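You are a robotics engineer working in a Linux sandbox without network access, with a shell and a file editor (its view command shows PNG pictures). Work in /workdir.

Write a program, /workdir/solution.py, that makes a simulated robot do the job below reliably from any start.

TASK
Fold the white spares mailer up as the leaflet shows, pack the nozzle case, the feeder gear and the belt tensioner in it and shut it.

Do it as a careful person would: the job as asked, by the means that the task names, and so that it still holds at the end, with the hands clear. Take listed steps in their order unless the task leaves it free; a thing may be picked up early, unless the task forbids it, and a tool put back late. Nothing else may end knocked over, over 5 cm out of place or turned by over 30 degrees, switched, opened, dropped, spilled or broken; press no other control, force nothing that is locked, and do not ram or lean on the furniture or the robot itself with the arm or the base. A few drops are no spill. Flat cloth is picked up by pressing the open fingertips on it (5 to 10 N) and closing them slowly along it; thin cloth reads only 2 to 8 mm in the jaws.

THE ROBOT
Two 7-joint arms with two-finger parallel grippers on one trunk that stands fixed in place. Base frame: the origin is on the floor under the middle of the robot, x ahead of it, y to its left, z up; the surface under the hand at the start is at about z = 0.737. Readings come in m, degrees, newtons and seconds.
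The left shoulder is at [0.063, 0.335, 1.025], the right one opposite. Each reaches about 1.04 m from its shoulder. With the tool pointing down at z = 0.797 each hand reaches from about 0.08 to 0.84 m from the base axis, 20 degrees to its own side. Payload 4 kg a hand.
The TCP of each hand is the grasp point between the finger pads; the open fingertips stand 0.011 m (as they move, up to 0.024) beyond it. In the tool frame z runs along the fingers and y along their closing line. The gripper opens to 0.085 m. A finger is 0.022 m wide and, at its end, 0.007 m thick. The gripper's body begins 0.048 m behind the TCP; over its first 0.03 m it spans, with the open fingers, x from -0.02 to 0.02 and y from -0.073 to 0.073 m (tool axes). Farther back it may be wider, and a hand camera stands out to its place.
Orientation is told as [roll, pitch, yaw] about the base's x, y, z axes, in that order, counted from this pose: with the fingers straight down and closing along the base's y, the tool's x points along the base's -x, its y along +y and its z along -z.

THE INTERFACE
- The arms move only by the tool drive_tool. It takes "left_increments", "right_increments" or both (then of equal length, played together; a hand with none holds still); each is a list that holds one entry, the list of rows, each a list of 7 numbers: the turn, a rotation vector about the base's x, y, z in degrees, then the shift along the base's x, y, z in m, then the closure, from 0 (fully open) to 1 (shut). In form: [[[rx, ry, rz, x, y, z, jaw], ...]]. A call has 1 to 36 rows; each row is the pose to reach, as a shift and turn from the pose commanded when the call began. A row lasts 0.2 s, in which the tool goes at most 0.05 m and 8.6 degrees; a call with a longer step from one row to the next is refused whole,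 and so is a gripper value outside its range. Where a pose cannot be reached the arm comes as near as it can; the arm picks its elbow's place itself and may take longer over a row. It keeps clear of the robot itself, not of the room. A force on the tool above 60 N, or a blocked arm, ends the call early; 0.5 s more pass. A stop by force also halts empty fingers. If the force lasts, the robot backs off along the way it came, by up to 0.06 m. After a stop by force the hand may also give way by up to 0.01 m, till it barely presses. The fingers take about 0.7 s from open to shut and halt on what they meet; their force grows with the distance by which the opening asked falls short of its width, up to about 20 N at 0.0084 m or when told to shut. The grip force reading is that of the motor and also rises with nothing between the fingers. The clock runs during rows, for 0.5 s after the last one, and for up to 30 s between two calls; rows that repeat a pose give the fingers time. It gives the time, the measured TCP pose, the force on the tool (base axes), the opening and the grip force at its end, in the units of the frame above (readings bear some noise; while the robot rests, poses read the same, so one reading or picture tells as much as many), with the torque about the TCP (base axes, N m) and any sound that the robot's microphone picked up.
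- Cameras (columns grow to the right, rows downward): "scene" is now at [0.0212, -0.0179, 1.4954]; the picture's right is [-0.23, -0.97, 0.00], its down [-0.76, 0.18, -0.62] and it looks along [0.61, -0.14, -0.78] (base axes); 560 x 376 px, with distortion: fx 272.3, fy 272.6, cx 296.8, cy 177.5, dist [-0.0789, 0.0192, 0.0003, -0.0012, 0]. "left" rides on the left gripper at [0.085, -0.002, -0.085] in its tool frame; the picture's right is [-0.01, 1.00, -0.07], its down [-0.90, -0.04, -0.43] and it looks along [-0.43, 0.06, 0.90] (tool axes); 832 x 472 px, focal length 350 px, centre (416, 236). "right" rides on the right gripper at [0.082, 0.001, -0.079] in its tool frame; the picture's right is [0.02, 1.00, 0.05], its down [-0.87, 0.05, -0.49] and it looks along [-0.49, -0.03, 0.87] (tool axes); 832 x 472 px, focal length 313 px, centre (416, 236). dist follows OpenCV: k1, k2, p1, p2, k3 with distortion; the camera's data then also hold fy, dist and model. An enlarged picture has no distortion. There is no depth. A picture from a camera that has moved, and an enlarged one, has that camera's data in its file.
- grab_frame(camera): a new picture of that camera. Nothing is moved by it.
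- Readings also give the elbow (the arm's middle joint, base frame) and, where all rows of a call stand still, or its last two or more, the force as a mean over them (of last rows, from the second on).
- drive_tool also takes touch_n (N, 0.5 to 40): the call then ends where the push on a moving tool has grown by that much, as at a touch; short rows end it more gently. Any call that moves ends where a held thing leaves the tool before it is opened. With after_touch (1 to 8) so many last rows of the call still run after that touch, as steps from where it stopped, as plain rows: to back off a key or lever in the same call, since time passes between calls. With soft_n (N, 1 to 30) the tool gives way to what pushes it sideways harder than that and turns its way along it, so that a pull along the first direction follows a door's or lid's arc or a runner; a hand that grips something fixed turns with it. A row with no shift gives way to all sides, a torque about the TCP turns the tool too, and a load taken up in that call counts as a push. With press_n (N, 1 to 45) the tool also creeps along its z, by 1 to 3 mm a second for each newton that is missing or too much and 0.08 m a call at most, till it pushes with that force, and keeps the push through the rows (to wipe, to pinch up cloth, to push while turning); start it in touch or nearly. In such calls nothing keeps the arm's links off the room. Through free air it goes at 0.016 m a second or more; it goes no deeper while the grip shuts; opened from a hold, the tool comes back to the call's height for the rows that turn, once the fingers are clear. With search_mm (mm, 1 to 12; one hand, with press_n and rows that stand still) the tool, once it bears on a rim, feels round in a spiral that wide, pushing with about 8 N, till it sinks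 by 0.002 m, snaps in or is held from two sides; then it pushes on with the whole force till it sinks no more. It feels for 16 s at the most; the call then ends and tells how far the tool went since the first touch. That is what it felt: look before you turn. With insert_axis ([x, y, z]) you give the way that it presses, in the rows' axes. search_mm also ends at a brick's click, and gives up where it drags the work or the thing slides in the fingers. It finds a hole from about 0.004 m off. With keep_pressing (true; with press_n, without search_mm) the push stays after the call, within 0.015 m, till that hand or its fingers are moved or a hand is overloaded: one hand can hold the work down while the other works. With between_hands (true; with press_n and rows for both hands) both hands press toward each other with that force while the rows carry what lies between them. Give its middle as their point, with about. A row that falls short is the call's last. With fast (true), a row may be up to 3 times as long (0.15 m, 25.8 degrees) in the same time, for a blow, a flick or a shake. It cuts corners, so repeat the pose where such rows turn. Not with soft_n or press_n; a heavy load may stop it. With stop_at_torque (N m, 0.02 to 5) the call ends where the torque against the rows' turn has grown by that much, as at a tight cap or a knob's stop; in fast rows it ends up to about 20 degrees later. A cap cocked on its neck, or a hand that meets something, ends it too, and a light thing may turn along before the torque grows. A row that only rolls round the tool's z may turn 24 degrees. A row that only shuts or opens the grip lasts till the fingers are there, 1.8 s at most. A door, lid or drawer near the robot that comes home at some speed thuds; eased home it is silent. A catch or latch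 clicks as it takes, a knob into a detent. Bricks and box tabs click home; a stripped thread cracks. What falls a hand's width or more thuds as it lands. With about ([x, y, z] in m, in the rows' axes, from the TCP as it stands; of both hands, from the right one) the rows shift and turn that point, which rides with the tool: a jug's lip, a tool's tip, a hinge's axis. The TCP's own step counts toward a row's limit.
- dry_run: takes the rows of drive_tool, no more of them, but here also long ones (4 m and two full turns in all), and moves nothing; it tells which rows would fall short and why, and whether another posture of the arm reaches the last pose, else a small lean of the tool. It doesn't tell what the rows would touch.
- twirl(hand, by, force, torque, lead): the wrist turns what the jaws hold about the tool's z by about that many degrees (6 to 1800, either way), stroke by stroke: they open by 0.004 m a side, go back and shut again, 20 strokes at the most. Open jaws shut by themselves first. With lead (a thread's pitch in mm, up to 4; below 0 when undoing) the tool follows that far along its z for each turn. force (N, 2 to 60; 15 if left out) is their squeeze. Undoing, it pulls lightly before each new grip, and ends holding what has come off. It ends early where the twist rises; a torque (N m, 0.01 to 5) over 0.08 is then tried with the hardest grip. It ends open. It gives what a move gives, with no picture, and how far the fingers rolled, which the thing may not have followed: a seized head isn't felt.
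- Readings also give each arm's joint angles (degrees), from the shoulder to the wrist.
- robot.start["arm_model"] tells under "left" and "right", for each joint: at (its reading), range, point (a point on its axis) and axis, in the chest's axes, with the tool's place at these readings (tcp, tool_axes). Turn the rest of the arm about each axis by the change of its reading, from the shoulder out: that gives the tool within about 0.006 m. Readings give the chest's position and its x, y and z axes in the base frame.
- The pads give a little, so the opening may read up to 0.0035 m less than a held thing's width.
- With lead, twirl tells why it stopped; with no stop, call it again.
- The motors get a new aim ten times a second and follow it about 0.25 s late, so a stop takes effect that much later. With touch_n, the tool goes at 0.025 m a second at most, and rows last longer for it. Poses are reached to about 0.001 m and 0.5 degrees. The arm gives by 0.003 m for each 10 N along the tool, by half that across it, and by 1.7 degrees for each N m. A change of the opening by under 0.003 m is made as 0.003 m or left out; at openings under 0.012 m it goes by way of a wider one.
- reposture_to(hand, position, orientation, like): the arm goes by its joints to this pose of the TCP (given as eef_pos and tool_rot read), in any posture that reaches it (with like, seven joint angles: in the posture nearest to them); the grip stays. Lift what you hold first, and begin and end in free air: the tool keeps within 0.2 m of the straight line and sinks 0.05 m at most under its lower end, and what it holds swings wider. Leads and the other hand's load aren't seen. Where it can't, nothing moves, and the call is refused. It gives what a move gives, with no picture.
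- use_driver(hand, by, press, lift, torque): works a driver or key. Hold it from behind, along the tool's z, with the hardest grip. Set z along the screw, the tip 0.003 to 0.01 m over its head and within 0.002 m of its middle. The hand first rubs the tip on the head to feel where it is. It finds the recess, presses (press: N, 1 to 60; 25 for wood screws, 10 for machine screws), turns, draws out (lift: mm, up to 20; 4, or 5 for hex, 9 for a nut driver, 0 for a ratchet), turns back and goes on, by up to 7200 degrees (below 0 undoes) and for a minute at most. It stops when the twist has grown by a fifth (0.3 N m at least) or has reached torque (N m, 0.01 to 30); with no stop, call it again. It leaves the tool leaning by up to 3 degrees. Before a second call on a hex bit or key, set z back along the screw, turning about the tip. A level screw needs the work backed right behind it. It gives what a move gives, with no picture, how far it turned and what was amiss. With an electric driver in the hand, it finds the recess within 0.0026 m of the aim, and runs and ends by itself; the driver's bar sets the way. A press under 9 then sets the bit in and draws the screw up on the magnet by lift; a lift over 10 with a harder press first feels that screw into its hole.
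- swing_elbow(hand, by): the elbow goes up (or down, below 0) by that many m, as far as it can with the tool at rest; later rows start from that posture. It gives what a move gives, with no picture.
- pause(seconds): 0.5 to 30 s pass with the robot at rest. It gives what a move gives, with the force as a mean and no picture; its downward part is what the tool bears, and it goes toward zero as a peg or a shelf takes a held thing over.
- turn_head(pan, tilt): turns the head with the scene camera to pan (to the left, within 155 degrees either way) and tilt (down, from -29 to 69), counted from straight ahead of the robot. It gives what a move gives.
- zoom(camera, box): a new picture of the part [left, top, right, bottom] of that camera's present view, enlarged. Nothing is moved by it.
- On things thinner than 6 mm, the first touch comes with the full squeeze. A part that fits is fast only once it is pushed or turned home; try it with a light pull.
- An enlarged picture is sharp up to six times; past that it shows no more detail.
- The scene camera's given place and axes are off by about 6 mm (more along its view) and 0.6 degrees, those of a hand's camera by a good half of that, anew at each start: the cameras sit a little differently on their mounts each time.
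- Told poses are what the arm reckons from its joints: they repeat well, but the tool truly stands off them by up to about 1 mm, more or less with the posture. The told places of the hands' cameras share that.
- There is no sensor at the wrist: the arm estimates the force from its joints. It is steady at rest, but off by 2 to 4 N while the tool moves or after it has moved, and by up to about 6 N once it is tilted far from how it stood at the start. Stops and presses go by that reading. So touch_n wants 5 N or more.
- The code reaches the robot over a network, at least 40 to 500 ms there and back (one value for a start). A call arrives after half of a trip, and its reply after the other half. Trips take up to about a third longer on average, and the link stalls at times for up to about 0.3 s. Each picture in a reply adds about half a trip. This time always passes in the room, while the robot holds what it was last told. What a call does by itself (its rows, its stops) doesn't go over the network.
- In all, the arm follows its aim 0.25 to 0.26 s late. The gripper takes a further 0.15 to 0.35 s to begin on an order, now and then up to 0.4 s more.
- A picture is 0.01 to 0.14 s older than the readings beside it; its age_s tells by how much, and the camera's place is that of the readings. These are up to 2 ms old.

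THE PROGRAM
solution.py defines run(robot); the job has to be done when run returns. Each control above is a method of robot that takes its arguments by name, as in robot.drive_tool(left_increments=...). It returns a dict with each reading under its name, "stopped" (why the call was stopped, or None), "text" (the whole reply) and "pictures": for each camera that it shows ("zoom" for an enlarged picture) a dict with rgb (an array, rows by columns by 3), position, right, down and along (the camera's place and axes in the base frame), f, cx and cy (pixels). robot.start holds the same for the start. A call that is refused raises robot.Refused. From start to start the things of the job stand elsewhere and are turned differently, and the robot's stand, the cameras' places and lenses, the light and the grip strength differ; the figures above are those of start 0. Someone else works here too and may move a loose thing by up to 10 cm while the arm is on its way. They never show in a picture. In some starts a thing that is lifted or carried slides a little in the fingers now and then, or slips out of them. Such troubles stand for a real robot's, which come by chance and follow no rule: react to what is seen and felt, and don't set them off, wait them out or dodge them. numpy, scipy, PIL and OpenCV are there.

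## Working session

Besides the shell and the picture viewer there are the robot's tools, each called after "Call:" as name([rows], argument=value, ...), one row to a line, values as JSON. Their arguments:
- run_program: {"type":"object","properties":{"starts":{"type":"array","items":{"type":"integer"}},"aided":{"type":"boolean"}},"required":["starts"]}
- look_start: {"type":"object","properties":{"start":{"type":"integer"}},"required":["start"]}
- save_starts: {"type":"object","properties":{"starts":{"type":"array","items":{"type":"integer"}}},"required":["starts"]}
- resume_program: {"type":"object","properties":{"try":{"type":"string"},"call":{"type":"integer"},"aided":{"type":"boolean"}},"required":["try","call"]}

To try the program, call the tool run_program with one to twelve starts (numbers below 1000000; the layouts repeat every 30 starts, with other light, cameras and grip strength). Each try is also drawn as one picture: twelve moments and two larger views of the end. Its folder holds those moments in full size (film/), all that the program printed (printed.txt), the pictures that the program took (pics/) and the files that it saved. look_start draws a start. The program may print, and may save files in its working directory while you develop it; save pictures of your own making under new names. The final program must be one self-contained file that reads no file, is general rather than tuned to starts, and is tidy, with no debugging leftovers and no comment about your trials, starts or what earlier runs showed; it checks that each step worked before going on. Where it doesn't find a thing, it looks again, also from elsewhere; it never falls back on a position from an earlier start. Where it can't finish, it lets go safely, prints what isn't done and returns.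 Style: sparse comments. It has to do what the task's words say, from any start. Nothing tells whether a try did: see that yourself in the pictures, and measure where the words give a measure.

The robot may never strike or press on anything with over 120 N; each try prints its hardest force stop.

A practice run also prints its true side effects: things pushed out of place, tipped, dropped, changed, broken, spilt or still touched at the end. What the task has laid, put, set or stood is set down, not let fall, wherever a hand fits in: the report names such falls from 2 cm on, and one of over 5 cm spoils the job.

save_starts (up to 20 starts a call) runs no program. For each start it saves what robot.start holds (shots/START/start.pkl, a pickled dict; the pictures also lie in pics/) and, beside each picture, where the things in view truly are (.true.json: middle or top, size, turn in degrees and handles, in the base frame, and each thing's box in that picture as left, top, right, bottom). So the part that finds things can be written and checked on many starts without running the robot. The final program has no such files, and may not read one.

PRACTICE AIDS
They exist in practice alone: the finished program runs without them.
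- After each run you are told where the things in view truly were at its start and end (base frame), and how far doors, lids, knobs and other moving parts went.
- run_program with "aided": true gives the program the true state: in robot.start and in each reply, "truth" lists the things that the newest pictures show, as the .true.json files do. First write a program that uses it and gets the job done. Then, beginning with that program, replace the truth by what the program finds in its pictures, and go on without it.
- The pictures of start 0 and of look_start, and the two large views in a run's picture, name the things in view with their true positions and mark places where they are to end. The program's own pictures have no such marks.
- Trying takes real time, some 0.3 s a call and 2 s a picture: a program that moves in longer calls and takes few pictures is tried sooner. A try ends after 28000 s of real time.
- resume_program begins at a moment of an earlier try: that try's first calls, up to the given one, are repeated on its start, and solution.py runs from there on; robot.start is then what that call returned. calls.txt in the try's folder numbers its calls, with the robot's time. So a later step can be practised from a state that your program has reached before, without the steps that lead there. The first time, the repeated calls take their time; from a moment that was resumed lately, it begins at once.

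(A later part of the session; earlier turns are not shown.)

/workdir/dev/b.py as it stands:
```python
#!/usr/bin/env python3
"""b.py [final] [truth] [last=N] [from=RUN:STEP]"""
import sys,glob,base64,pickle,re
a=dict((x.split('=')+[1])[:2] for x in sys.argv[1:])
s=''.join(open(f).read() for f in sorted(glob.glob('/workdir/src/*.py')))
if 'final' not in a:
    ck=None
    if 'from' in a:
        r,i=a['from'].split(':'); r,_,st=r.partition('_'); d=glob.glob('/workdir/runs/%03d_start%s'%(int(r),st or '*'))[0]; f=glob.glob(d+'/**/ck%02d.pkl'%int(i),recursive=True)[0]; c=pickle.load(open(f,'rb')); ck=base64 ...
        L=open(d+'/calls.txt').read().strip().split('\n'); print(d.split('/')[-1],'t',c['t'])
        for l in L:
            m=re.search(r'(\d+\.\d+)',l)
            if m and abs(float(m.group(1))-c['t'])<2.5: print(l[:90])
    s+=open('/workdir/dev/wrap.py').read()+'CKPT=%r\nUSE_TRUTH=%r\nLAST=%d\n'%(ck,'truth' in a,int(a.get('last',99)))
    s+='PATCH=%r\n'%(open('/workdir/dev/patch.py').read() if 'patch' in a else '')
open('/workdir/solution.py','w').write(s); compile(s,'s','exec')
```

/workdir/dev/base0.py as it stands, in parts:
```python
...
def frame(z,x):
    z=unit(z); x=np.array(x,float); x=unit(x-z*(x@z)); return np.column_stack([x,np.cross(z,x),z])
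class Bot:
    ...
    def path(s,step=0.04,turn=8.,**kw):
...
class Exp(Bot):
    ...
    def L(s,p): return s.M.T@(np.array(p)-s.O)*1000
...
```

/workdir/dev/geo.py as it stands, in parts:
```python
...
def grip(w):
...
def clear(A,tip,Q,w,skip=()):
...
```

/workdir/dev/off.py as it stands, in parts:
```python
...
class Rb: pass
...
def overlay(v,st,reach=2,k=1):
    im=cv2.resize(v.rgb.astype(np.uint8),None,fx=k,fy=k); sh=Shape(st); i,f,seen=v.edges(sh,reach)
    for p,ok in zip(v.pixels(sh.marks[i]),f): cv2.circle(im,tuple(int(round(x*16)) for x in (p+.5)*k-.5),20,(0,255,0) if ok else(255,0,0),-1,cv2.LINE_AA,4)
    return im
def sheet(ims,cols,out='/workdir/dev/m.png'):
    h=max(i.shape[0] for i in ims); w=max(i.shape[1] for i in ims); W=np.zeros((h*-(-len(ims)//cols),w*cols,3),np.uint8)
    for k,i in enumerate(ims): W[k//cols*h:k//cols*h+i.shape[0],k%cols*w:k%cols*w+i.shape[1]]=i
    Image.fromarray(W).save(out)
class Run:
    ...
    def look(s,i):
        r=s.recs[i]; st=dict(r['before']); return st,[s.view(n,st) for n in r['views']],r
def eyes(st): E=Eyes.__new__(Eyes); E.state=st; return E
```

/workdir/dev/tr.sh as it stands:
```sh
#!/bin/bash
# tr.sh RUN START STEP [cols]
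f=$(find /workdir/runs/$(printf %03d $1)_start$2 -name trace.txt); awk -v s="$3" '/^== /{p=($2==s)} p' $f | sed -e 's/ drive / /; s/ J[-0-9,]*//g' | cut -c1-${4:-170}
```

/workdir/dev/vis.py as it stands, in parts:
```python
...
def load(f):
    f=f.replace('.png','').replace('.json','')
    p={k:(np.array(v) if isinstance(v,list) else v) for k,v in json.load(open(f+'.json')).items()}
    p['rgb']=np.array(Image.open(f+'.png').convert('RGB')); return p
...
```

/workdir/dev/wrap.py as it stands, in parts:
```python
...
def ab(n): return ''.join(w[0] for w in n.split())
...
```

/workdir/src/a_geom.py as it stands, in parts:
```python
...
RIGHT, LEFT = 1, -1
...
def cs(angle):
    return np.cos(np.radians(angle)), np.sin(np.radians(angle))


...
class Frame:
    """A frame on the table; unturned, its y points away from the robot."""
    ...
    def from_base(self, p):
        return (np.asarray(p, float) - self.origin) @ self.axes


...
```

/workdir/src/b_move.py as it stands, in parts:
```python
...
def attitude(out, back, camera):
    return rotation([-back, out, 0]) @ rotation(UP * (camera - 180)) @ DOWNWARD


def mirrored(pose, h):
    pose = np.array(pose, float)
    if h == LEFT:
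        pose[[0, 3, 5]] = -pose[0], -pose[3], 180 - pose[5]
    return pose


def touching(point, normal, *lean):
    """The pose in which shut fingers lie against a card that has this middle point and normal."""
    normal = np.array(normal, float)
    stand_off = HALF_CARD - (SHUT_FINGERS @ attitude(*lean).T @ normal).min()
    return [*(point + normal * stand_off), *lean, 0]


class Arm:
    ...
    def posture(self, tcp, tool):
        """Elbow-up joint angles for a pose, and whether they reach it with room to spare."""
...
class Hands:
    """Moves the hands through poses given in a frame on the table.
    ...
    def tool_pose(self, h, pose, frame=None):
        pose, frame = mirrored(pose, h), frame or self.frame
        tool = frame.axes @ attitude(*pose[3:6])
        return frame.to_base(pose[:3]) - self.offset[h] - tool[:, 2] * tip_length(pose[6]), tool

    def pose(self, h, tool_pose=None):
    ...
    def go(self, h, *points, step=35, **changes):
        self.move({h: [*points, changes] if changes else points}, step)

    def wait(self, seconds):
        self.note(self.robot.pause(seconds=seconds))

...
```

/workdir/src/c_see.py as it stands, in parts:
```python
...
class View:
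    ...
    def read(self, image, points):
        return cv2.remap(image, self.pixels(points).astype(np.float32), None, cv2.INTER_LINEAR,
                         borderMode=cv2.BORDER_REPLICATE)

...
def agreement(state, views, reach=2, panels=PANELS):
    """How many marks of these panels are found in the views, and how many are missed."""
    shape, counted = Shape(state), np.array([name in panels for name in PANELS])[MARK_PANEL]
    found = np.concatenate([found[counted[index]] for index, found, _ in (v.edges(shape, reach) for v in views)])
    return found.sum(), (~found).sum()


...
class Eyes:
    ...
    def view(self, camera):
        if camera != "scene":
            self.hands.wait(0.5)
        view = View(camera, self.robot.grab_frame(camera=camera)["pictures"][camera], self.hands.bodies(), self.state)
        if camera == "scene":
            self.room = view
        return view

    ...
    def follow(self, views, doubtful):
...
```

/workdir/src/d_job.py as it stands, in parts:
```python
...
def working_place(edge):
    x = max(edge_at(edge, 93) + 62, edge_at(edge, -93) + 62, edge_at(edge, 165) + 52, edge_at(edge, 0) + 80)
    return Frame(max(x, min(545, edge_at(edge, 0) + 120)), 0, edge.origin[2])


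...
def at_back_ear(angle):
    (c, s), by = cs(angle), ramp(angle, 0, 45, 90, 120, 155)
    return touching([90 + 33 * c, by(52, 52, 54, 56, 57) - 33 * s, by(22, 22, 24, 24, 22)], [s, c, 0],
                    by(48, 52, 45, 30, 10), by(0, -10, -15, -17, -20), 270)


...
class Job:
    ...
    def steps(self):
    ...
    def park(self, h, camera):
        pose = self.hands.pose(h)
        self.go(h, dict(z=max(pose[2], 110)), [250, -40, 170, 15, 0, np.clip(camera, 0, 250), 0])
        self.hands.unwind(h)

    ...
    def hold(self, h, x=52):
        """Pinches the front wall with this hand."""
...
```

View /workdir/dev/m.png

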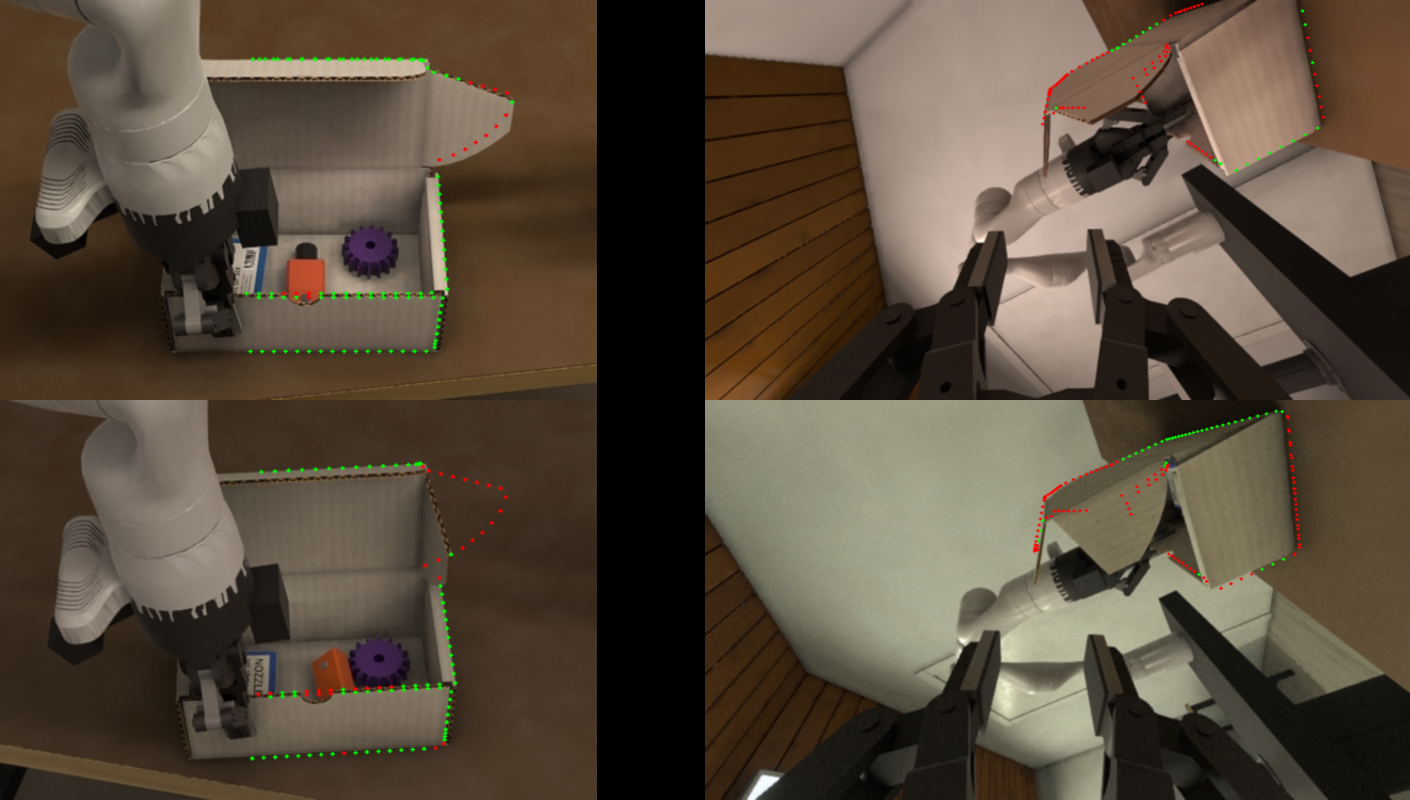

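```bash
cd /workdir && dev/tr.sh 44 36 4 170 | grep -v pause | head -16; echo; dev/tr.sh 44 35 4 170 | grep -v pause | sed -n 7,14p;  echo; dev/tr.sh 44 31 4 170 | grep -v pause | sed -n 7,14p; echo; grep -B1 -E ' rw=[0-9]+( |$)' runs/044_start40/trace.txt | grep -v look | cut -c1-190
```

```text
== 4 fold up the back wall
t131 get_under_lid:1040 R 250,-39,170 w0 F2,1,-0 | -1,-0,3 y0 t0 
t134 hold:1001 L 45,-57,110 w56 F2,1,-1 | -1,-0,3 y0 t0 
  look t135 #7 ok 322/44 err 0.9,-1.0,-0.2
t138 hold:1003 L 35,-51,35 w3 F2,-1,2 | -1,0,3 y0 t0  fw=90
  look t138 #8 ok 184/11 err 1.1,-0.3,-0.5
t140 get_under_lid:1043 L 34,-53,38 w3 F1,-0,-2 | -1,-2,5 y0 t1 
t142 get_under_lid:1044 R 179,215,32 w0 F4,1,-2 | -1,-2,5 y0 t2  fw=89
t144 get_under_lid:1045 L 34,-53,104 w3 F1,0,-1 | 8,-2,69 y0 t17  fw=78
t146 get_under_lid:1046 R 59,246,28 w0 F8,3,-2 | -9,-3,54 y8 t20  bw=5 fw=73 l=9 rw=42
t148 get_under_lid:1047 L 35,-53,37 w4 F-3,-2,1 | -6,-1,4 y3 t1  bw=-0 fw=91 l=0 rw=67
t149 get_under_lid:1048 L 33,-53,36 w50 F2,-1,-1 | -12,-9,2 y6 t0  fw=83 rw=38
t157 get_under_lid:1050 L 17,-32,110 w80 F0,-0,-1 | -13,-10,3 y7 t0  rw=33
t159 get_under_lid:1050 L 15,4,19 w84 F2,1,-1 | -13,-10,3 y7 t0 
t160 get_under_lid:1050 L 15,5,6 w86 F-4,-6,22 | -13,-10,2 y7 t0 
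t166 fold_back:1057 R 54,55,194 w0 F5,1,-4 L 15,5,6 w86 F-4,-5,22 | -13,-10,2 y7 t0 

t180 get_under_lid:1043 L 34,-53,37 w3 F-0,1,1 | 1,-1,5 y0 t1  fw=88
t183 get_under_lid:1044 R 181,214,33 w0 F-4,-3,-2 | 1,-1,4 y0 t2 
t185 get_under_lid:1045 L 34,-52,104 w3 F-1,0,-0 | 8,-2,70 y0 t17  fw=78
t186 get_under_lid:1046 R 57,242,26 w0 F-3,-2,-2 | 8,-1,72 y0 t15  fw=81 rw=2
t188 get_under_lid:1047 L 34,-52,35 w3 F-0,1,1 | 1,-2,18 y0 t16  fw=106
t190 get_under_lid:1048 L 34,-52,35 w50 F-1,1,1 | 1,-2,18 y0 t16  bw=2 fw=85
t198 get_under_lid:1050 L 17,-32,110 w82 F-1,1,0 | -0,-2,18 y0 t16  fw=82
t200 get_under_lid:1050 L 13,5,20 w85 F-0,1,3 | -0,-2,16 y0 t16 

t131 get_under_lid:1043 L 34,-52,38 w3 F1,-0,-2 | -2,-1,5 y0 t2 
t134 get_under_lid:1044 R 179,215,32 w0 F-1,-2,7 | -1,-1,6 y0 t2 
t136 get_under_lid:1045 L 33,-53,104 w3 F2,-1,-3 | 7,-3,70 y0 t18  fw=78
t138 get_under_lid:1046 R 56,242,27 w0 F-2,-0,6 | 7,-2,73 y0 t15  fw=81 rw=2
t139 get_under_lid:1047 L 33,-52,36 w3 F-1,-0,-2 | -1,-2,19 y0 t15  fw=105
t141 get_under_lid:1048 L 33,-52,36 w50 F-0,1,-1 | -1,-1,18 y0 t16  fw=84
t149 get_under_lid:1050 L 17,-31,110 w82 F1,0,0 | -1,-1,18 y0 t16  fw=82
t151 get_under_lid:1050 L 14,6,21 w85 F1,0,2 | -1,-1,17 y0 t16  bw=3

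t182 drive get_under_lid:1045 L 34,-52,104 w3 F-3,-2,-3 J88,-40,54,-83 | 7,-2,69 y0 t17  fw=78
t185 drive get_under_lid:1046 R 57,243,27 w0 F2,3,2 J34,-17,52,102 | 7,-1,72 y0 t15  fw=81 rw=2
--
t200 drive get_under_lid:1050 L 16,5,20 w85 F-3,-0,-2 J84,48,40,109 | -2,-1,17 y0 t16  bw=2
t201 drive get_under_lid:1050 L 16,8,6 w86 F-8,-3,17 J84,50,38,108 | -2,2,2 y0 t0  bw=24 l=6 rw=19
t207 drive fold_back:1057 R 54,54,194 w0 F1,4,3 J60,-15,67,93 L 15,8,6 w86 F-8,-3,18 J84,50,38,108 | -2,2,2 y0 t0  bw=89 l=8 rw=15
t210 pause fold_back:1058 L 15,8,6 w86 F-7,-3,18 J84,50,38,108 | -2,2,2 y0 t0 
t213 drive fold_back:1059 R 151,205,89 w0 F1,1,1 J41,-17,62,98 L 15,8,6 w86 F-8,-3,18 J84,50,38,108 | -1,2,2 y0 t0  bw=41 l=1 rw=12
--
t276 drive fold_ears:1083 R 63,34,22 w0 F3,1,1 J95,48,21,114 | -3,2,2 y1 t1  bw=72 l=0 rbe=148 rw=102
t282 pause fold_ears:1084 | -2,1,2 y1 t1 
t286 drive fold_ears:1085 R 200,0,110 w0 F1,2,1 J84,39,60,146 | -1,-0,2 y0 t1  rw=59
--
t475 drive fold_side:1109 L 51,-51,34 w3 F-1,-1,-3 J86,-7,44,-110 | -0,0,2 y0 t0  ri=4 ro=9 rt=5
t480 drive fold_side:1110 R 104,-8,121 w0 F3,-0,1 J88,39,50,138 | -1,0,2 y0 t0  rw=78 ro=82
t481 drive fold_side:1111 R 91,-8,123 w0 F3,0,0 J86,40,52,134 | -1,0,2 y0 t0  rw=94 ro=90
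t483 drive fold_side:1112 R 124,-8,109 w76 F4,2,3 J88,41,50,136 | -1,0,2 y0 t0  rw=97
t487 drive fold_side:1113 R 77,-8,56 w76 F1,2,4 J87,46,46,129 | 1,0,2 y0 t0  rbe=90 ri=12 rw=80 rt=82
t491 drive fold_side:1114 R 82,-4,41 w22 F3,-3,21 J80,51,59,118 | -0,0,2 y0 t1  fw=88 ri=68 rw=91 rt=89
t494 drive fold_side:1116 R 83,19,31 w20 F-1,-6,9 J106,96,35,63 | -1,4,2 y1 t0  ri=82 rw=80 rt=85
```

```bash
cd /workdir && cat > dev/patch.py <<'EOF'
def show(tag):
    E.view('scene'); H.wait(.5); o=tag
    for n in ('','lid','right lid wing','left lid wing','tuck flap','right back ear','right inner wall','left inner wall'):
        if n in spy.seen: o+=' %s %s'%(ab(n),H.frame.from_base(np.array(spy.T[n]['centre'])*1000).round())
    print(o,file=spy.log,flush=True)
def f(self=job):
    self.park(RIGHT, 160)
    self.hold(LEFT, 35)
    grip, self.hands.frame = self.hands.pose(LEFT), working_place(self.eyes.edge)
    self.go(LEFT, dict(z=38), [*grip[:2], 38, *grip[3:]], step=12)
    self.go(RIGHT, [220, 160, 120, 60, -20, 160], [180, 215, 32, 67, -22, 160])
    self.go(LEFT, z=104, out=20, step=15); show('A'); E.view('right')
    self.go(LEFT, z=120, out=24, step=15); show('B')
    self.go(LEFT, z=104, out=20, back=-8, step=15); show('C'); E.view('right')
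    self.go(LEFT, z=104, out=20, back=-15, step=15); show('D')
    self.go(LEFT, z=70, out=14, back=-25, step=15); show('E')
    self.go(LEFT, z=40, out=9, back=-25, step=15); show('F')
job.fold_back=f
steps[4]=('x',f)
EOF
python3 dev/b.py from=44_36:4 last=4 patch
```

```text
044_start36 t 127.6
61 125.5 s pause
62 125.7 s grab_frame
63 126.0 s zoom
64 127.6 s drive_tool
```

Call:
resume_program(try="044_start36", call=64, aided=true)

```text
start 36: the program crashed; ended at 128 s after 1 calls; force stops 0; side effects: none; picture: runs/045_start36/film.png
truly, at the start (base frame, m): white spares mailer middle [0.62, -0.176, 0.74], turned -71.0 degrees; nozzle case middle [0.474, -0.47, 0.747], turned -53.0 degrees; white spares mailer inside top [0.624, -0.175, 0.742], turned -71.0 degrees; feeder gear middle [0.573, -0.5, 0.747], turned 164.0 degrees; belt tensioner middle [0.796, 0.101, 0.747], turned -26.0 degrees; white spares mailer right front ear middle [0.576, -0.31, 0.74], turned to -0.0 degrees (shut 90.0, open 0.0); white spares mailer right wall top middle [0.673, -0.333, 0.74], turned to -0.0 degrees (shut 90.0, open 0.0); white spares mailer right inner wall middle [0.685, -0.368, 0.74], turned to -0.0 degrees (shut 90.0, open 0.0); white spares mailer left front ear middle [0.504, -0.096, 0.74], turned to -0.0 degrees (shut 90.0, open 0.0); white spares mailer left inner wall middle [0.556, 0.016, 0.74], turned to -0.0 degrees (shut 90.0, open 0.0); white spares mailer right outer wall middle [0.661, -0.297, 0.74], turned to -0.0 degrees (shut 90.0, open 0.0); white spares mailer left wall top middle [0.567, -0.019, 0.74], turned to -0.0 degrees (shut 90.0, open 0.0); white spares mailer front wall middle [0.539, -0.203, 0.74],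 turned to 0.0 degrees (shut 90.0, open 0.0); white spares mailer left outer wall middle [0.579, -0.055, 0.74], turned to -0.0 degrees (shut 90.0, open 0.0); white spares mailer right back ear middle [0.736, -0.256, 0.74], turned to 0.0 degrees (shut 90.0, open 0.0); white spares mailer left back ear middle [0.665, -0.042, 0.74], turned to 0.0 degrees (shut 90.0, open 0.0)
truly, at the end (base frame, m): white spares mailer middle [0.563, 0.0, 0.741], turned -86.0 degrees; nozzle case middle [0.474, -0.47, 0.747], turned -53.0 degrees; white spares mailer inside top [0.567, 0.0, 0.742], turned -86.0 degrees; feeder gear middle [0.573, -0.5, 0.747], turned 164.0 degrees; belt tensioner middle [0.638, 0.346, 0.747], turned -27.0 degrees; white spares mailer front wall middle [0.508, -0.004, 0.774], turned to 82.7 degrees (shut 90.0, open 0.0); white spares mailer left front ear middle [0.5, 0.109, 0.773], turned to -0.8 degrees (shut 90.0, open 0.0); white spares mailer back wall middle [0.649, 0.006, 0.741], turned to 0.0 degrees (shut 90.0, open 0.0); white spares mailer left outer wall middle [0.555, 0.128, 0.741], turned to 0.0 degrees (shut 90.0, open 0.0); white spares mailer left back ear middle [0.64, 0.118, 0.741], turned to 0.0 degrees (shut 90.0, open 0.0); white spares mailer left wall top middle [0.552, 0.165, 0.741], turned to 0.0 degrees (shut 90.0, open 0.0); white spares mailer right front ear middle [0.515, -0.116, 0.773], turned to -0.8 degrees (shut 90.0, open 0.0); white spares mailer right inner wall middle [0.577, -0.202, 0.741], turned to 0.0 degrees (shut 90.0, open 0.0); white spares mailer lid middle [0.733, 0.012, 0.741], turned to -0.0 degrees (shut 90.0, open 0.0); white spares mailer right back ear middle [0.655, -0.107, 0.741], turned to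 0.0 degrees (shut 90.0, open 0.0); white spares mailer right outer wall middle [0.572, -0.128, 0.741], turned to -0.0 degrees (shut 90.0, open 0.0)
truly, parts that move: white spares mailer right front ear turns from 90 (shut) to 0 (open) degrees: -0 at the start, -12.9 to -0 on the way, -0.8 at the end; white spares mailer right wall top turns from 90 (shut) to 0 (open) degrees: -0 at the start, -0 to -0 on the way, 0 at the end; white spares mailer right inner wall turns from 90 (shut) to 0 (open) degrees: -0 at the start, -0 to -0 on the way, 0 at the end; white spares mailer left front ear turns from 90 (shut) to 0 (open) degrees: -0 at the start, -12.9 to -0 on the way, -0.8 at the end; white spares mailer left inner wall turns from 90 (shut) to 0 (open) degrees: -0 at the start, -0 to -0 on the way, 0 at the end; white spares mailer right outer wall turns from 90 (shut) to 0 (open) degrees: -0 at the start, -0 to -0 on the way, -0 at the end; white spares mailer left wall top turns from 90 (shut) to 0 (open) degrees: -0 at the start, -0 to -0 on the way, 0 at the end; white spares mailer front wall turns from 90 (shut) to 0 (open) degrees: 0 at the start, 0 to 141.3 on the way, 82.7 at the end
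Traceback (most recent call last):
  File "solution.py", line 1381, in run
    if PATCH: exec(PATCH, {**globals(), **locals()})
              ~~~~^^^^^^^^^^^^^^^^^^^^^^^^^^^^^^^^^^
  File "<string>", line 19, in <module>
NameError: name 'steps' is not defined
```

```bash
cd /workdir && grep -v -E 'pause|look' runs/045_start36/trace.txt | tail -13 | sed 's/ J[-0-9,]*//g; s/\. */ /g' | cut -c1-200; python3 - <<'EOF'
exec(open('dev/off.py').read())
P=sorted(glob.glob('runs/045_start36/pics/*.png')); print([os.path.basename(p) for p in P])
R=[p for p in P if 'right' in p][-2:]
sheet([np.array(Image.open(p).convert('RGB')) for p in R],2)
EOF
```

```text
['084_scene.png']Traceback (most recent call last):
  File "<stdin>", line 4, in <module>
  File "<string>", line 17, in sheet
ValueError: max() iterable argument is empty
```

View /workdir/dev/m.png

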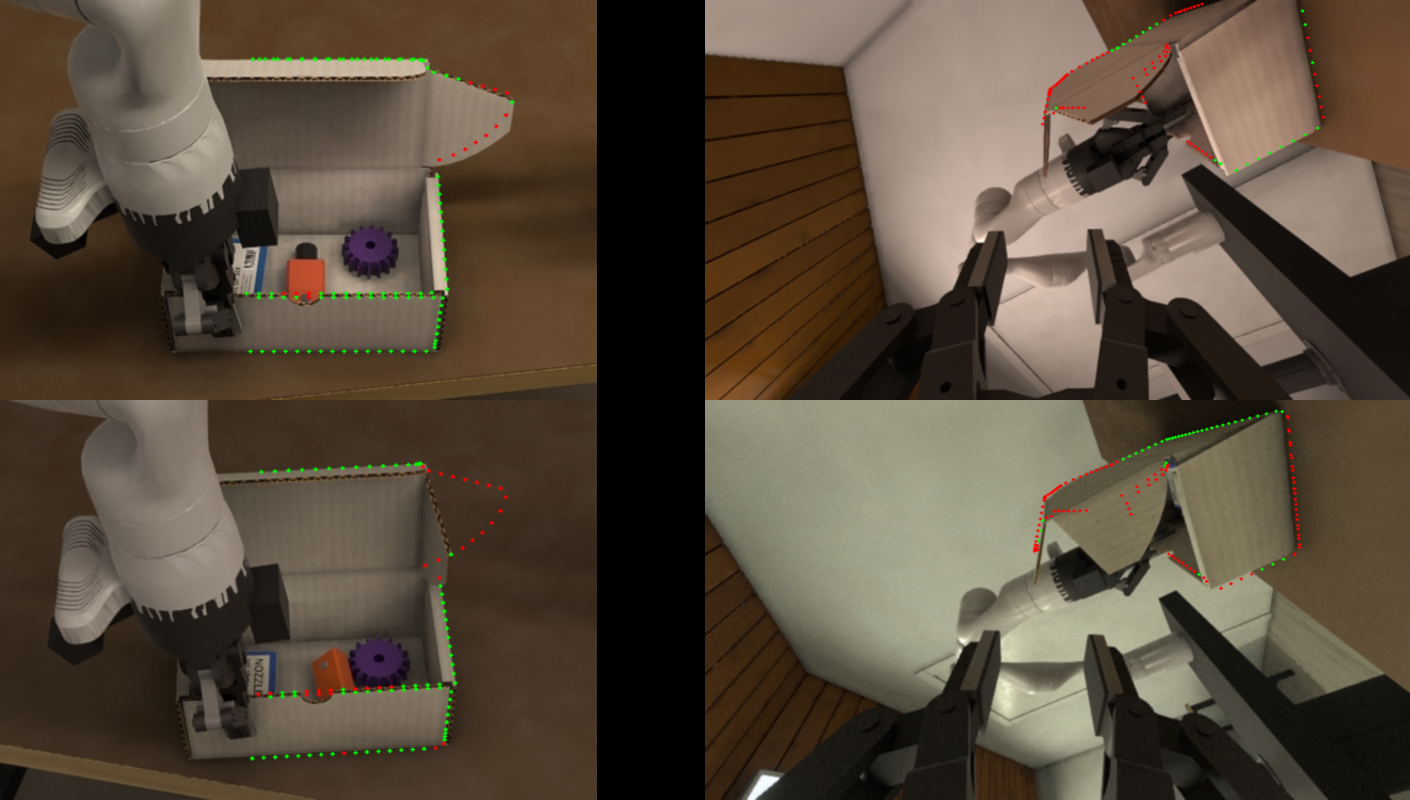

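```bash
cd /workdir && sed -i '/^steps\[4\]/d' dev/patch.py && python3 dev/b.py from=44_36:4 last=4 patch >/dev/null
```

```text
(no output)
```

Call:
resume_program(try="044_start36", call=64, aided=true)

```text
start 36: the program ran to its end; ended at 163 s after 32 calls; force stops 0; side effects: spares front is still touched; picture: runs/046_start36/film.png
truly, at the start (base frame, m): white spares mailer middle [0.62, -0.176, 0.74], turned -71.0 degrees; nozzle case middle [0.474, -0.47, 0.747], turned -53.0 degrees; white spares mailer inside top [0.624, -0.175, 0.742], turned -71.0 degrees; feeder gear middle [0.573, -0.5, 0.747], turned 164.0 degrees; belt tensioner middle [0.796, 0.101, 0.747], turned -26.0 degrees; white spares mailer right front ear middle [0.576, -0.31, 0.74], turned to -0.0 degrees (shut 90.0, open 0.0); white spares mailer right wall top middle [0.673, -0.333, 0.74], turned to -0.0 degrees (shut 90.0, open 0.0); white spares mailer right inner wall middle [0.685, -0.368, 0.74], turned to -0.0 degrees (shut 90.0, open 0.0); white spares mailer left front ear middle [0.504, -0.096, 0.74], turned to -0.0 degrees (shut 90.0, open 0.0); white spares mailer left inner wall middle [0.556, 0.016, 0.74], turned to -0.0 degrees (shut 90.0, open 0.0); white spares mailer right outer wall middle [0.661, -0.297, 0.74], turned to -0.0 degrees (shut 90.0, open 0.0); white spares mailer left wall top middle [0.567, -0.019, 0.74], turned to -0.0 degrees (shut 90.0, open 0.0); white spares mailer front wall middle [0.539, -0.203, 0.74], turned to 0.0 degrees (shut 90.0, open 0.0); white spares mailer left outer wall middle [0.579, -0.055, 0.74], turned to -0.0 degrees (shut 90.0, open 0.0); white spares mailer right back ear middle [0.736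, -0.256, 0.74], turned to 0.0 degrees (shut 90.0, open 0.0); white spares mailer left back ear middle [0.665, -0.042, 0.74], turned to 0.0 degrees (shut 90.0, open 0.0)
truly, at the end (base frame, m): white spares mailer middle [0.595, 0.002, 0.749], turned -89.0 degrees; nozzle case middle [0.474, -0.47, 0.747], turned -53.0 degrees; white spares mailer inside top [0.599, 0.002, 0.75], turned -89.0 degrees; feeder gear middle [0.573, -0.5, 0.747], turned 164.0 degrees; belt tensioner middle [0.638, 0.346, 0.747], turned -27.0 degrees; white spares mailer front wall middle [0.529, 0.001, 0.782], turned to 63.2 degrees (shut 90.0, open 0.0); white spares mailer left front ear middle [0.527, 0.113, 0.778], turned to -0.8 degrees (shut 90.0, open 0.0); white spares mailer right lid wing middle [0.768, -0.101, 0.747], turned to 0.0 degrees (shut 90.0, open 0.0); white spares mailer left outer wall middle [0.592, 0.129, 0.745], turned to 0.0 degrees (shut 90.0, open 0.0); white spares mailer right back ear middle [0.682, -0.109, 0.749], turned to 0.0 degrees (shut 90.0, open 0.0); white spares mailer right front ear middle [0.533, -0.112, 0.784], turned to -0.8 degrees (shut 90.0, open 0.0); white spares mailer left wall top middle [0.591, 0.167, 0.744], turned to 0.0 degrees (shut 90.0, open 0.0); white spares mailer back wall middle [0.681, 0.004, 0.746], turned to 0.5 degrees (shut 90.0, open 0.0); white spares mailer left back ear middle [0.677, 0.116, 0.743], turned to 0.0 degrees (shut 90.0, open 0.0); white spares mailer left inner wall middle [0.59, 0.204, 0.743], turned to 0.0 degrees (shut 90.0, open 0.0); white spares mailer right outer wall middle [0.598, -0.126, 0.752], turned to 0.0 degrees (shut 90.0, open 0.0)
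truly, parts that move: white spares mailer right front ear turns from 90 (shut) to 0 (open) degrees: -0 at the start, -0.8 to -0 on the way, -0.8 at the end; white spares mailer right wall top turns from 90 (shut) to 0 (open) degrees: -0 at the start, -0 to -0 on the way, 0 at the end; white spares mailer right inner wall turns from 90 (shut) to 0 (open) degrees: -0 at the start, -0 to -0 on the way, 0 at the end; white spares mailer left front ear turns from 90 (shut) to 0 (open) degrees: -0 at the start, -0.8 to -0 on the way, -0.8 at the end; white spares mailer left inner wall turns from 90 (shut) to 0 (open) degrees: -0 at the start, -0 to -0 on the way, 0 at the end; white spares mailer right outer wall turns from 90 (shut) to 0 (open) degrees: -0 at the start, -0 to -0 on the way, 0 at the end; white spares mailer left wall top turns from 90 (shut) to 0 (open) degrees: -0 at the start, -0 to -0 on the way, 0 at the end; white spares mailer front wall turns from 90 (shut) to 0 (open) degrees: 0 at the start, 0 to 90.3 on the way, 63.2 at the end
The mailer is folded, packed and shut.
t162 Fmax 5
```

```bash
cd /workdir && grep -v -E 'pause|look' runs/046_start36/trace.txt | tail -13 | sed 's/ J[-0-9,]*//g; s/\. */ /g' | cut -c1-200; python3 - <<'EOF'
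exec(open('dev/off.py').read())
P=sorted(glob.glob('runs/046_start36/pics/*.png'))
R=[p for p in P if 'right' in p][-2:]
sheet([np.array(Image.open(p).convert('RGB')) for p in R],2)
EOF
```

```text
t143 drive f:11 R 180,216,33 w0 F4,2,-1 | -0,-1,6 y0 t2 
t145 drive f:12 L 34,-52,104 w3 F1,-1,-2 | 7,-2,70 y0 t18  fw=78
A  [ 7 -2 70 ] rlw [119 165 59 ] rbe [121 81 77 ] liw [-191 -2 27 ]
t149 drive f:13 L 34,-53,120 w3 F2,1,-2 | 10,-3,87 y0 t22  fw=75
B  [10 -3 87 ] rlw [125 162 76 ] tf [ 26 241 28 ] rbe [124 79 97 ] liw [-185 -3 31 ]
t152 drive f:14 L 35,-51,105 w3 F1,-1,-1 | 8,3,71 y0 t18  fw=70
C  [ 8 2 71 ] rlw [121 168 60 ] rbe [122 84 77 ] liw [-191 3 28 ]
t156 drive f:15 L 34,-52,104 w3 F0,1,-1 | 8,6,71 y0 t17  fw=63
D  [ 8 5 71 ] rlw [121 171 60 ] tf [ 20 251 22 ] rbe [122 87 77 ] liw [-191 7 28 ]
t158 drive f:16 L 35,-52,69 w3 F0,0,-1 | 2,12,39 y0 t10  fw=58
E  [ 2 12 39 ] rlw [110 181 33 ] rbe [115 97 43 ] liw [-199 10 16 ]
t161 drive f:17 L 35,-52,40 w3 F1,1,-0 | -2,13,11 y1 t3  fw=63
F  [-2 13 11 ] rlw [101 186 9 ] rbe [109 100 11 ] liw [-204 8 5 ]
```

```bash
cd /workdir && cat > dev/g2.py <<'EOF'
import sys; sys.path.insert(0,'/workdir/dev')
import geo
exec(open('/workdir/dev/off.py').read()); exec(open('/workdir/src/d_job.py').read())
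def clr(A,pose,h=1,only=None,n=3):
    v=mirrored(pose,h); c=geo.clear(A,v[:3],attitude(*v[3:6]),v[6]); seen=set(); L=[]
    for d,g,p in c:
        if p not in seen and (not only or p in only): seen.add(p); L.append('%s/%s %.0f'%(g,p,d))
    return ', '.join(L[:n])
_r=Rb(); _r.start=pickle.load(open('/workdir/shots/9/start.pkl','rb'))
def J(pose,x,h=1):
    H=Hands(_r,Frame(x,0,742)); q,ok=H.arms[h].posture(*H.tool_pose(h,pose)); return q[3:].round().astype(int).tolist()
EOF
python3 - <<'EOF'
exec(open('/workdir/dev/g2.py').read())
for a in (-15,0,20,45,70,90,120,140,160):
    print(a,' | '.join(clr(dict(fw=90,bw=bw,rlw=w,rbe=a),at_back_ear(a),only=('rlw',)) for bw,w in ((82,0),(82,12),(88,0),(72,12))))
EOF
dev/tr.sh 44 40 5 150 | grep -v pause | sed -n 4,9p; dev/tr.sh 44 35 5 150 | grep -v pause | sed -n 4,9p;  dev/tr.sh 44 31 5 150 | grep -v pause | sed -n 4,9p
```

```text
-15 link+/rlw -3 | link+/rlw 6 | link+/rlw 7 | link+/rlw -2
0 link+/rlw 2 | link+/rlw 4 | link+/rlw 3 | link+/rlw 3
20 link+/rlw 9 | link+/rlw 9 | link+/rlw 8 | link+/rlw 15
45 foll+/rlw 24 | link+/rlw 20 | link+/rlw 18 | foll+/rlw 30
70 box/rlw 30 | body/rlw 27 | foll+/rlw 25 | box/rlw 30
90 box/rlw 19 | box/rlw 17 | box/rlw 16 | box/rlw 27
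120 box/rlw 18 | box/rlw 9 | box/rlw 8 | box/rlw 25
140 box/rlw 17 | box/rlw 9 | box/rlw 9 | box/rlw 24
160 box/rlw 14 | box/rlw 10 | box/rlw 4 | box/rlw 23
t267 hold:1003 L 52,-51,34 w3 F-2,-1,1 | -1,0,2 y0 t0  bw=82 fw=90
  look t267 #13 ok 164/22 err 0.4,-0.8,-0.4 rw=-0(12) lbe=0(-6)
t276 fold_ears:1083 R 63,34,22 w0 F3,1,1 | -3,2,2 y1 t1  bw=72 l=0 rbe=148 rw=102
t286 fold_ears:1085 R 200,0,110 w0 F1,2,1 | -1,-0,2 y0 t1  rw=59
  look t289 #14 ok 355/88 err 1.3,0.2,-0.4 rw=0(59) lbe=-0(-6)
t297 fold_ears:1083 R 65,-24,28 w0 F1,3,2 | 0,-2,2 y-1 t0  rbe=88 rfe=152
t266 hold:1003 L 52,-52,34 w3 F1,2,0 | -1,-0,2 y0 t0  bw=81 fw=90
  look t266 #14 ok 160/19 err 2.2,1.0,-0.0 lbe=0(-7)
t274 fold_ears:1083 R 63,34,23 w0 F-0,-2,1 | 0,-0,3 y0 t1  bw=70 l=1 rbe=154 rw=10
t283 fold_ears:1085 R 200,0,111 w0 F-1,-1,-0 | 1,-2,3 y0 t1 
  look t286 #15 ok 345/108 err 2.3,0.2,0.0 bw=74(70) rw=0(10) lbe=0(-7)
t293 fold_ears:1083 R 65,-24,29 w0 F-1,1,-2 | 0,-2,3 y-0 t1  rbe=90 rfe=150
t212 hold:1003 L 52,-51,34 w3 F-1,1,-2 | -2,-1,3 y0 t1  bw=81 fw=90
  look t212 #12 ok 153/28 err 1.5,-1.5,-0.3 lbe=0(-6)
t220 fold_ears:1083 R 63,34,22 w0 F1,-2,5 | -1,-1,3 y0 t1  bw=70 rbe=152
t229 fold_ears:1085 R 200,0,110 w0 F1,-1,2 | -1,-2,3 y0 t0 
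  look t231 #13 ok 349/93 err 0.8,-1.5,-0.4 bw=73(70) rw=0(4) lbe=0(-6)
t238 fold_ears:1083 R 64,-23,28 w0 F2,-1,3 | -0,-2,2 y-1 t0  rbe=89 rfe=150
```

```bash
cd /workdir && python3 - <<'EOF'
exec(open('/workdir/dev/g2.py').read())
def be(angle,z,out,back,y=52,r=33):
    c,s=cs(angle); return touching([90 + r * c, y - r * s, z], [s, c, 0],out,back,270)
def worst(a,p):
    v=mirrored(p,1); o={}
    for bw,w in ((76,0),(82,0),(82,15),(88,8),(76,15)):
        for d,g,k in geo.clear(dict(fw=90,bw=bw,rlw=w,rbe=max(a,0)),v[:3],attitude(*v[3:6]),0):
            if k in('rlw','table','row','rwt','riw'): k='w' if k=='rlw' else 't'; o[k]=min(o.get(k,99),round(d))
    return o
for a,back in ((-15,0),(0,0),(20,-4),(45,-10)):
    print(a,[(z,out,*worst(a,be(a,z,out,back)).items()) for z,out in((22,48),(22,54),(24,57),(26,60))])
print([J(be(0,24,57,0),x) for x in (480,540,610)],[J(be(45,24,55,-10),x) for x in (480,540,610)])
for p in ([175,0,40,57,0,270,0],[175,82,26,57,0,270,0]): print(worst(0,p),J(p,480))
print(np.round(at_back_ear(-15)))
EOF
```

```text
-15 [(22, 48, ('w', -4), ('t', 13)), (22, 54, ('w', 7), ('t', 14)), (24, 57, ('w', 11), ('t', 14)), (26, 60, ('t', 14), ('w', 16))]
0 [(22, 48, ('w', 2), ('t', 13)), (22, 54, ('t', 12), ('w', 12)), (24, 57, ('t', 13), ('w', 17)), (26, 60, ('t', 11), ('w', 22))]
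20 [(22, 48, ('t', 11), ('w', 6)), (22, 54, ('t', 11), ('w', 16)), (24, 57, ('t', 12), ('w', 20)), (26, 60, ('t', 10), ('w', 25))]
45 [(22, 48, ('t', 11), ('w', 11)), (22, 54, ('t', 9), ('w', 15)), (24, 57, ('t', 11), ('w', 18)), (26, 60, ('t', 8), ('w', 23))]
[[96, -58, 54, -122], [83, -53, 58, -132], [64, -47, 64, -144]] [[112, -79, 47, -96], [100, -69, 47, -109], [85, -59, 49, -124]]
{'t': 27, 'w': 59} [107, -58, 56, -113]
{'t': 19, 'w': 61} [90, -52, 59, -126]
[117.  78.  22.  48.   0. 270.   0.]
```

```bash
cd /workdir && for s in 40 37; do dev/tr.sh 44 $s 9 200 | grep -v -E 'pause|look|stand_back|pick:|stow:117[0-2]|scene#' | sed 's/ t0//; s/STOP stopped in row//' | cut -c1-110 | awk '/set_down/{n++; if(n%4!=2) next} {print}' | head -32; echo; done
```

```text
== 9 pack the spares
t523 let_go:1012 L 48,-55,34 w50 F-3,-2,-1 | 3,-3,2 y0 
t528 let_go:1013 L 250,-40,170 w0 F-3,-1,-1 | 3,-3,2 y0 
  spare feeder gear right#57 [ 457.4 -468.5] 90 42x41 err [-1.6  0.5] 53
  spare feeder gear right#60 [ 475.3 -562.2] 90 44x41 err [-0.7  0.8] 54
t570 stow:1174 R 12,22,95 w45 F2,1,0 | -4,7,2 y4 
t574 set_down:926 R 11,22,10 w45 F1,1,1 | -4,7,2 y4 
t578 stow:1178 R -0,-0,110 w0 F1,1,2 | -4,7,2 y4 
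  spare feeder gear right#62 [622.4 -12.1] 27 42x39 err [3.4 1.9] 52
t582 push_aside:1185 R -27,21,44 w0 F1,3,0 | -4,7,2 y4 
t584 push_aside:1187 R -27,20,11 w0 F1,1,1 | -4,7,2 y4 
t586 push_aside:1188 R 10,21,12 w0 F1,-0,0 | -4,7,2 y4 
t587 push_aside:1189 R 0,20,50 w0 F2,-0,-0 | -4,7,2 y4 
t592 put_in:1211 R 249,-40,170 w0 F1,2,2 | -4,7,2 y4 
  spare nozzle case left#65 [649.4 345.3] 84 58x39 err [-1.6 -1.7] 0
t618 stow:1174 L 15,-1,95 w39 F-3,-1,-1 | -1,-0,2 y-0 
t621 set_down:926 L 15,-2,10 w39 F-2,2,-0 | -1,-0,2 y-0 
t626 stow:1178 L -0,-1,110 w0 F-1,-1,0 | -1,-0,2 y-0 
  spare nozzle case left#67 [606.8  17.4] 93 56x40 err [ 3.8 -0.6] -0
t629 push_aside:1185 L -20,-2,45 w0 F-3,-0,-2 | -1,-0,2 y-0 
t632 push_aside:1187 L -20,-2,11 w0 F-2,-1,0 | -1,-0,2 y-0 
t634 push_aside:1188 L 16,-2,11 w0 F-3,0,-0 | -1,-0,2 y-0 
t635 push_aside:1189 L -0,-3,50 w0 F-3,-0,-1 | -1,-0,2 y-0 
t640 put_in:1211 L 250,-40,170 w0 F-2,-2,-0 | -1,-0,2 y-0 
  spare belt tensioner right#70 [ 676.6 -420.3] 167 54x25 err [-0.4  0.7] -0
t663 stow:1174 R 3,-2,94 w24 F2,1,-0 | -21,3,2 y3 
t667 set_down:926 R 2,-1,25 w24 F0,-0,2 | -21,3,2 y3   7 (right hand): the force on the tool changed by as muc
t671 stow:1178 R 1,-1,109 w0 F0,2,0 | -21,3,2 y3 
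  spare belt tensioner right#72 [609.    8.2] 98 57x28 err [8.  2.2] -1
t678 put_in:1211 R 251,-40,170 w0 F-0,0,0 | -21,3,2 y3 

== 9 pack the spares
t449 let_go:1012 L 48,-53,34 w50 F-0,-1,1 | 4,-2,1 y0 
t454 let_go:1013 L 251,-40,171 w0 F-1,-0,1 | 4,-2,1 y0 
  spare feeder gear left#56 [599.1 345.4] 50 43x43 err [0.1 0.4] 58
t476 stow:1174 L -11,21,94 w44 F-1,-0,-1 | 0,-2,1 y0 
t480 set_down:926 L -11,22,10 w44 F1,-1,0 | 0,-2,1 y0 
t483 stow:1178 L 1,-0,111 w0 F-0,-1,1 | 0,-2,1 y0 
  spare feeder gear left#58 [572.1 -10.1] 140 43x41 err [ 4.1 -2.1] 78
t486 push_aside:1185 L 25,19,45 w0 F0,-0,-2 | 0,-2,1 y0 
t488 push_aside:1187 L 26,19,11 w0 F-1,0,2 | 0,-2,1 y0 
t490 push_aside:1188 L -9,19,11 w0 F-1,-0,-0 | 1,-2,1 y0 
t491 push_aside:1189 L 0,19,51 w0 F1,0,-0 | 1,-2,1 y0 
t496 put_in:1211 L 251,-40,170 w0 F-0,-1,0 | 1,-2,1 y0 
  spare nozzle case right#61 [ 662.8 -430.2] 180 58x39 err [0.8 0.8] 1
t516 stow:1174 R -15,-2,96 w40 F1,1,-1 | 0,-2,1 y0 
t519 set_down:926 R -15,-2,10 w40 F1,1,-0 | 0,-2,1 y0 
t522 stow:1178 R 0,-1,111 w0 F-0,-0,-1 | 0,-2,1 y0 
  spare nozzle case right#63 [549.3  15.9] 90 57x41 err [3.3 0.9] 1
t525 push_aside:1185 R 21,-3,46 w0 F1,-1,-1 | 0,-2,1 y0 
t528 push_aside:1187 R 21,-3,18 w0 F0,-1,-2 | 0,-2,1 y0   9 (right hand): the force on the tool changed by as 
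t528 push_aside:1189 R 0,-4,50 w0 F0,1,-2 | 0,-2,1 y0 
t533 put_in:1211 R 250,-40,170 w0 F-1,2,-1 | 0,-2,1 y0 
  spare belt tensioner right#66 [ 506.1 -368.6] 67 59x27 err [-0.9  1.4] -0
t556 stow:1174 R 86,-8,95 w0 F1,-1,-1 | 0,-2,1 y0  HEARD thud  8 (right hand): the held thing left the tool; t
t557 stow:1174 R 2,-2,95 w0 F2,-0,-2 | 0,-2,1 y0 
t558 stow:1178 R -0,-0,110 w0 F2,1,-0 | 0,-2,1 y0 
  spare belt tensioner right#68 [ 535.9 -168.5] 77 58x23 err [0.9 3.5] 0
t564 put_in:1211 R 250,-40,170 w0 F-2,0,-2 | 0,-2,1 y0 
t572 drag_clear:1153 R 203,-10,44 w85 F2,-2,-2 | 0,-2,1 y0 
  spare belt tensioner right#71 [ 536.  -170.4] 77 58x22 err [1.  1.6] 0
t574 drag_clear:1157 R 181,-12,35 w85 F-1,1,-1 | 0,-2,1 y0 
t576 drag_clear:1158 R 168,-11,10 w85 F-2,-1,-0 | 0,-2,1 y0 
```

```bash
cd /workdir && python3 - <<'EOF'
exec(open('dev/off.py').read())
ims=[]
R=Run(f'044_start31')
for i in (34,37):
    st,V,r=R.look(i); E=eyes(st); ok=E.follow(V,r['doubtful']); print(i,r['doubtful'],ok,[tuple(map(int,agreement(st,[v]))) for v in V],{k:(round(st[k]),round(r['truth'][k])) for k in r['truth'] if abs(st[k]-r['truth'][k])>2 or k in('tuck','back wall')})
    for v in V[:2]:
        im=overlay(v,st); ims.append(cv2.resize(im,None,fx=340/im.shape[0],fy=340/im.shape[0]))
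sheet(ims,2)
EOF
grep -h look runs/044_start31/trace.txt | tail -7; grep -h -E ' t=[0-9]+( |$)' runs/044_start31/trace.txt | grep -v look | sed 's/ J[-0-9,]*//g' | cut -c1-130 | head -8
```

```text
34 () True [(107, 40), (97, 14)] {'y': (0, -2), 'back wall': (89, 88), 'tuck': (59, 48), 'left outer': (93, 90), 'left top': (90, 86), 'left inner': (90, 94), 'right wing': (90, 96)}
37 ('tuck',) True [(160, 41), (30, 15), (46, 0)] {'back wall': (89, 88), 'lid': (-2, 0), 'left top': (90, 86), 'left inner': (90, 94), 'left wing': (90, 94), 'right wing': (90, 96)}
  look t596 #32 ok 139/89 err 0.8,-0.7,-0.2 t=60(60) lt=90(86) li=90(94)
  look t629 #33 ok 161/20 err 1.5,0.2,-0.2 lt=90(86) li=90(94)
  look t647 #34 ok 204/54 err -0.0,2.0,-0.1 t=59(48) rw=90(96) lo=93(90) lt=90(86) li=90(94)
  look t650 #35 ok 86/45 err 1.2,-0.0,-0.1 t=59(48) rw=90(96) lt=90(86) li=90(94)
  look t682 #36 ok 135/25 err 1.3,-2.7,0.1 rw=90(96) li=90(94)
  look t689 #37 ok 236/56 err 0.5,-0.3,-0.0 rw=90(96) lt=90(86) li=90(94) lw=90(94)
  look t733 #38 ok 270/31 err 0.5,-0.4,0.1 l=89(92) rw=90(96) lt=90(86) li=90(94) lw=90(94)
t587 drive fold_tuck:1229 R 52,26,158 w3 F-4,-3,14 | -0,-2,2 y0 t0  l=4 t=111
t591 drive fold_tuck:1231 R 52,31,190 w3 F-1,-0,10 | -0,-2,2 y0 t0  t=62
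t611 drive fold_wing:1244 R 50,51,118 w12 F2,-0,6 | -1,-1,2 y0 t0  rw=163 t=60
t646 drive hold:1001 R 36,-57,110 w56 F-0,-2,3 | 0,-0,2 y0 t0  l=-1 t=48
t700 drive shut:1260 R 0,22,153 w40 F2,-1,5 L 97,-3,70 w57 F0,-2,11 | -0,-1,2 y0 t0  l=9 t=107
t707 drive shut:1261 R -0,-18,87 w46 F2,-3,8 L 97,-3,70 w57 F0,-2,11 | -0,-1,2 y0 t0  l=65 t=112
t710 drive shut:1263 R -0,-33,92 w76 F2,-1,6 L 97,-3,70 w57 F0,-2,11 | -0,-1,2 y0 t0  fw=83 l=60 t=101
t712 drive shut:1264 R -0,-40,69 w76 F2,-3,4 L 97,-3,70 w57 F0,-2,11 | -0,-1,2 y0 t0  l=92 t=87
```

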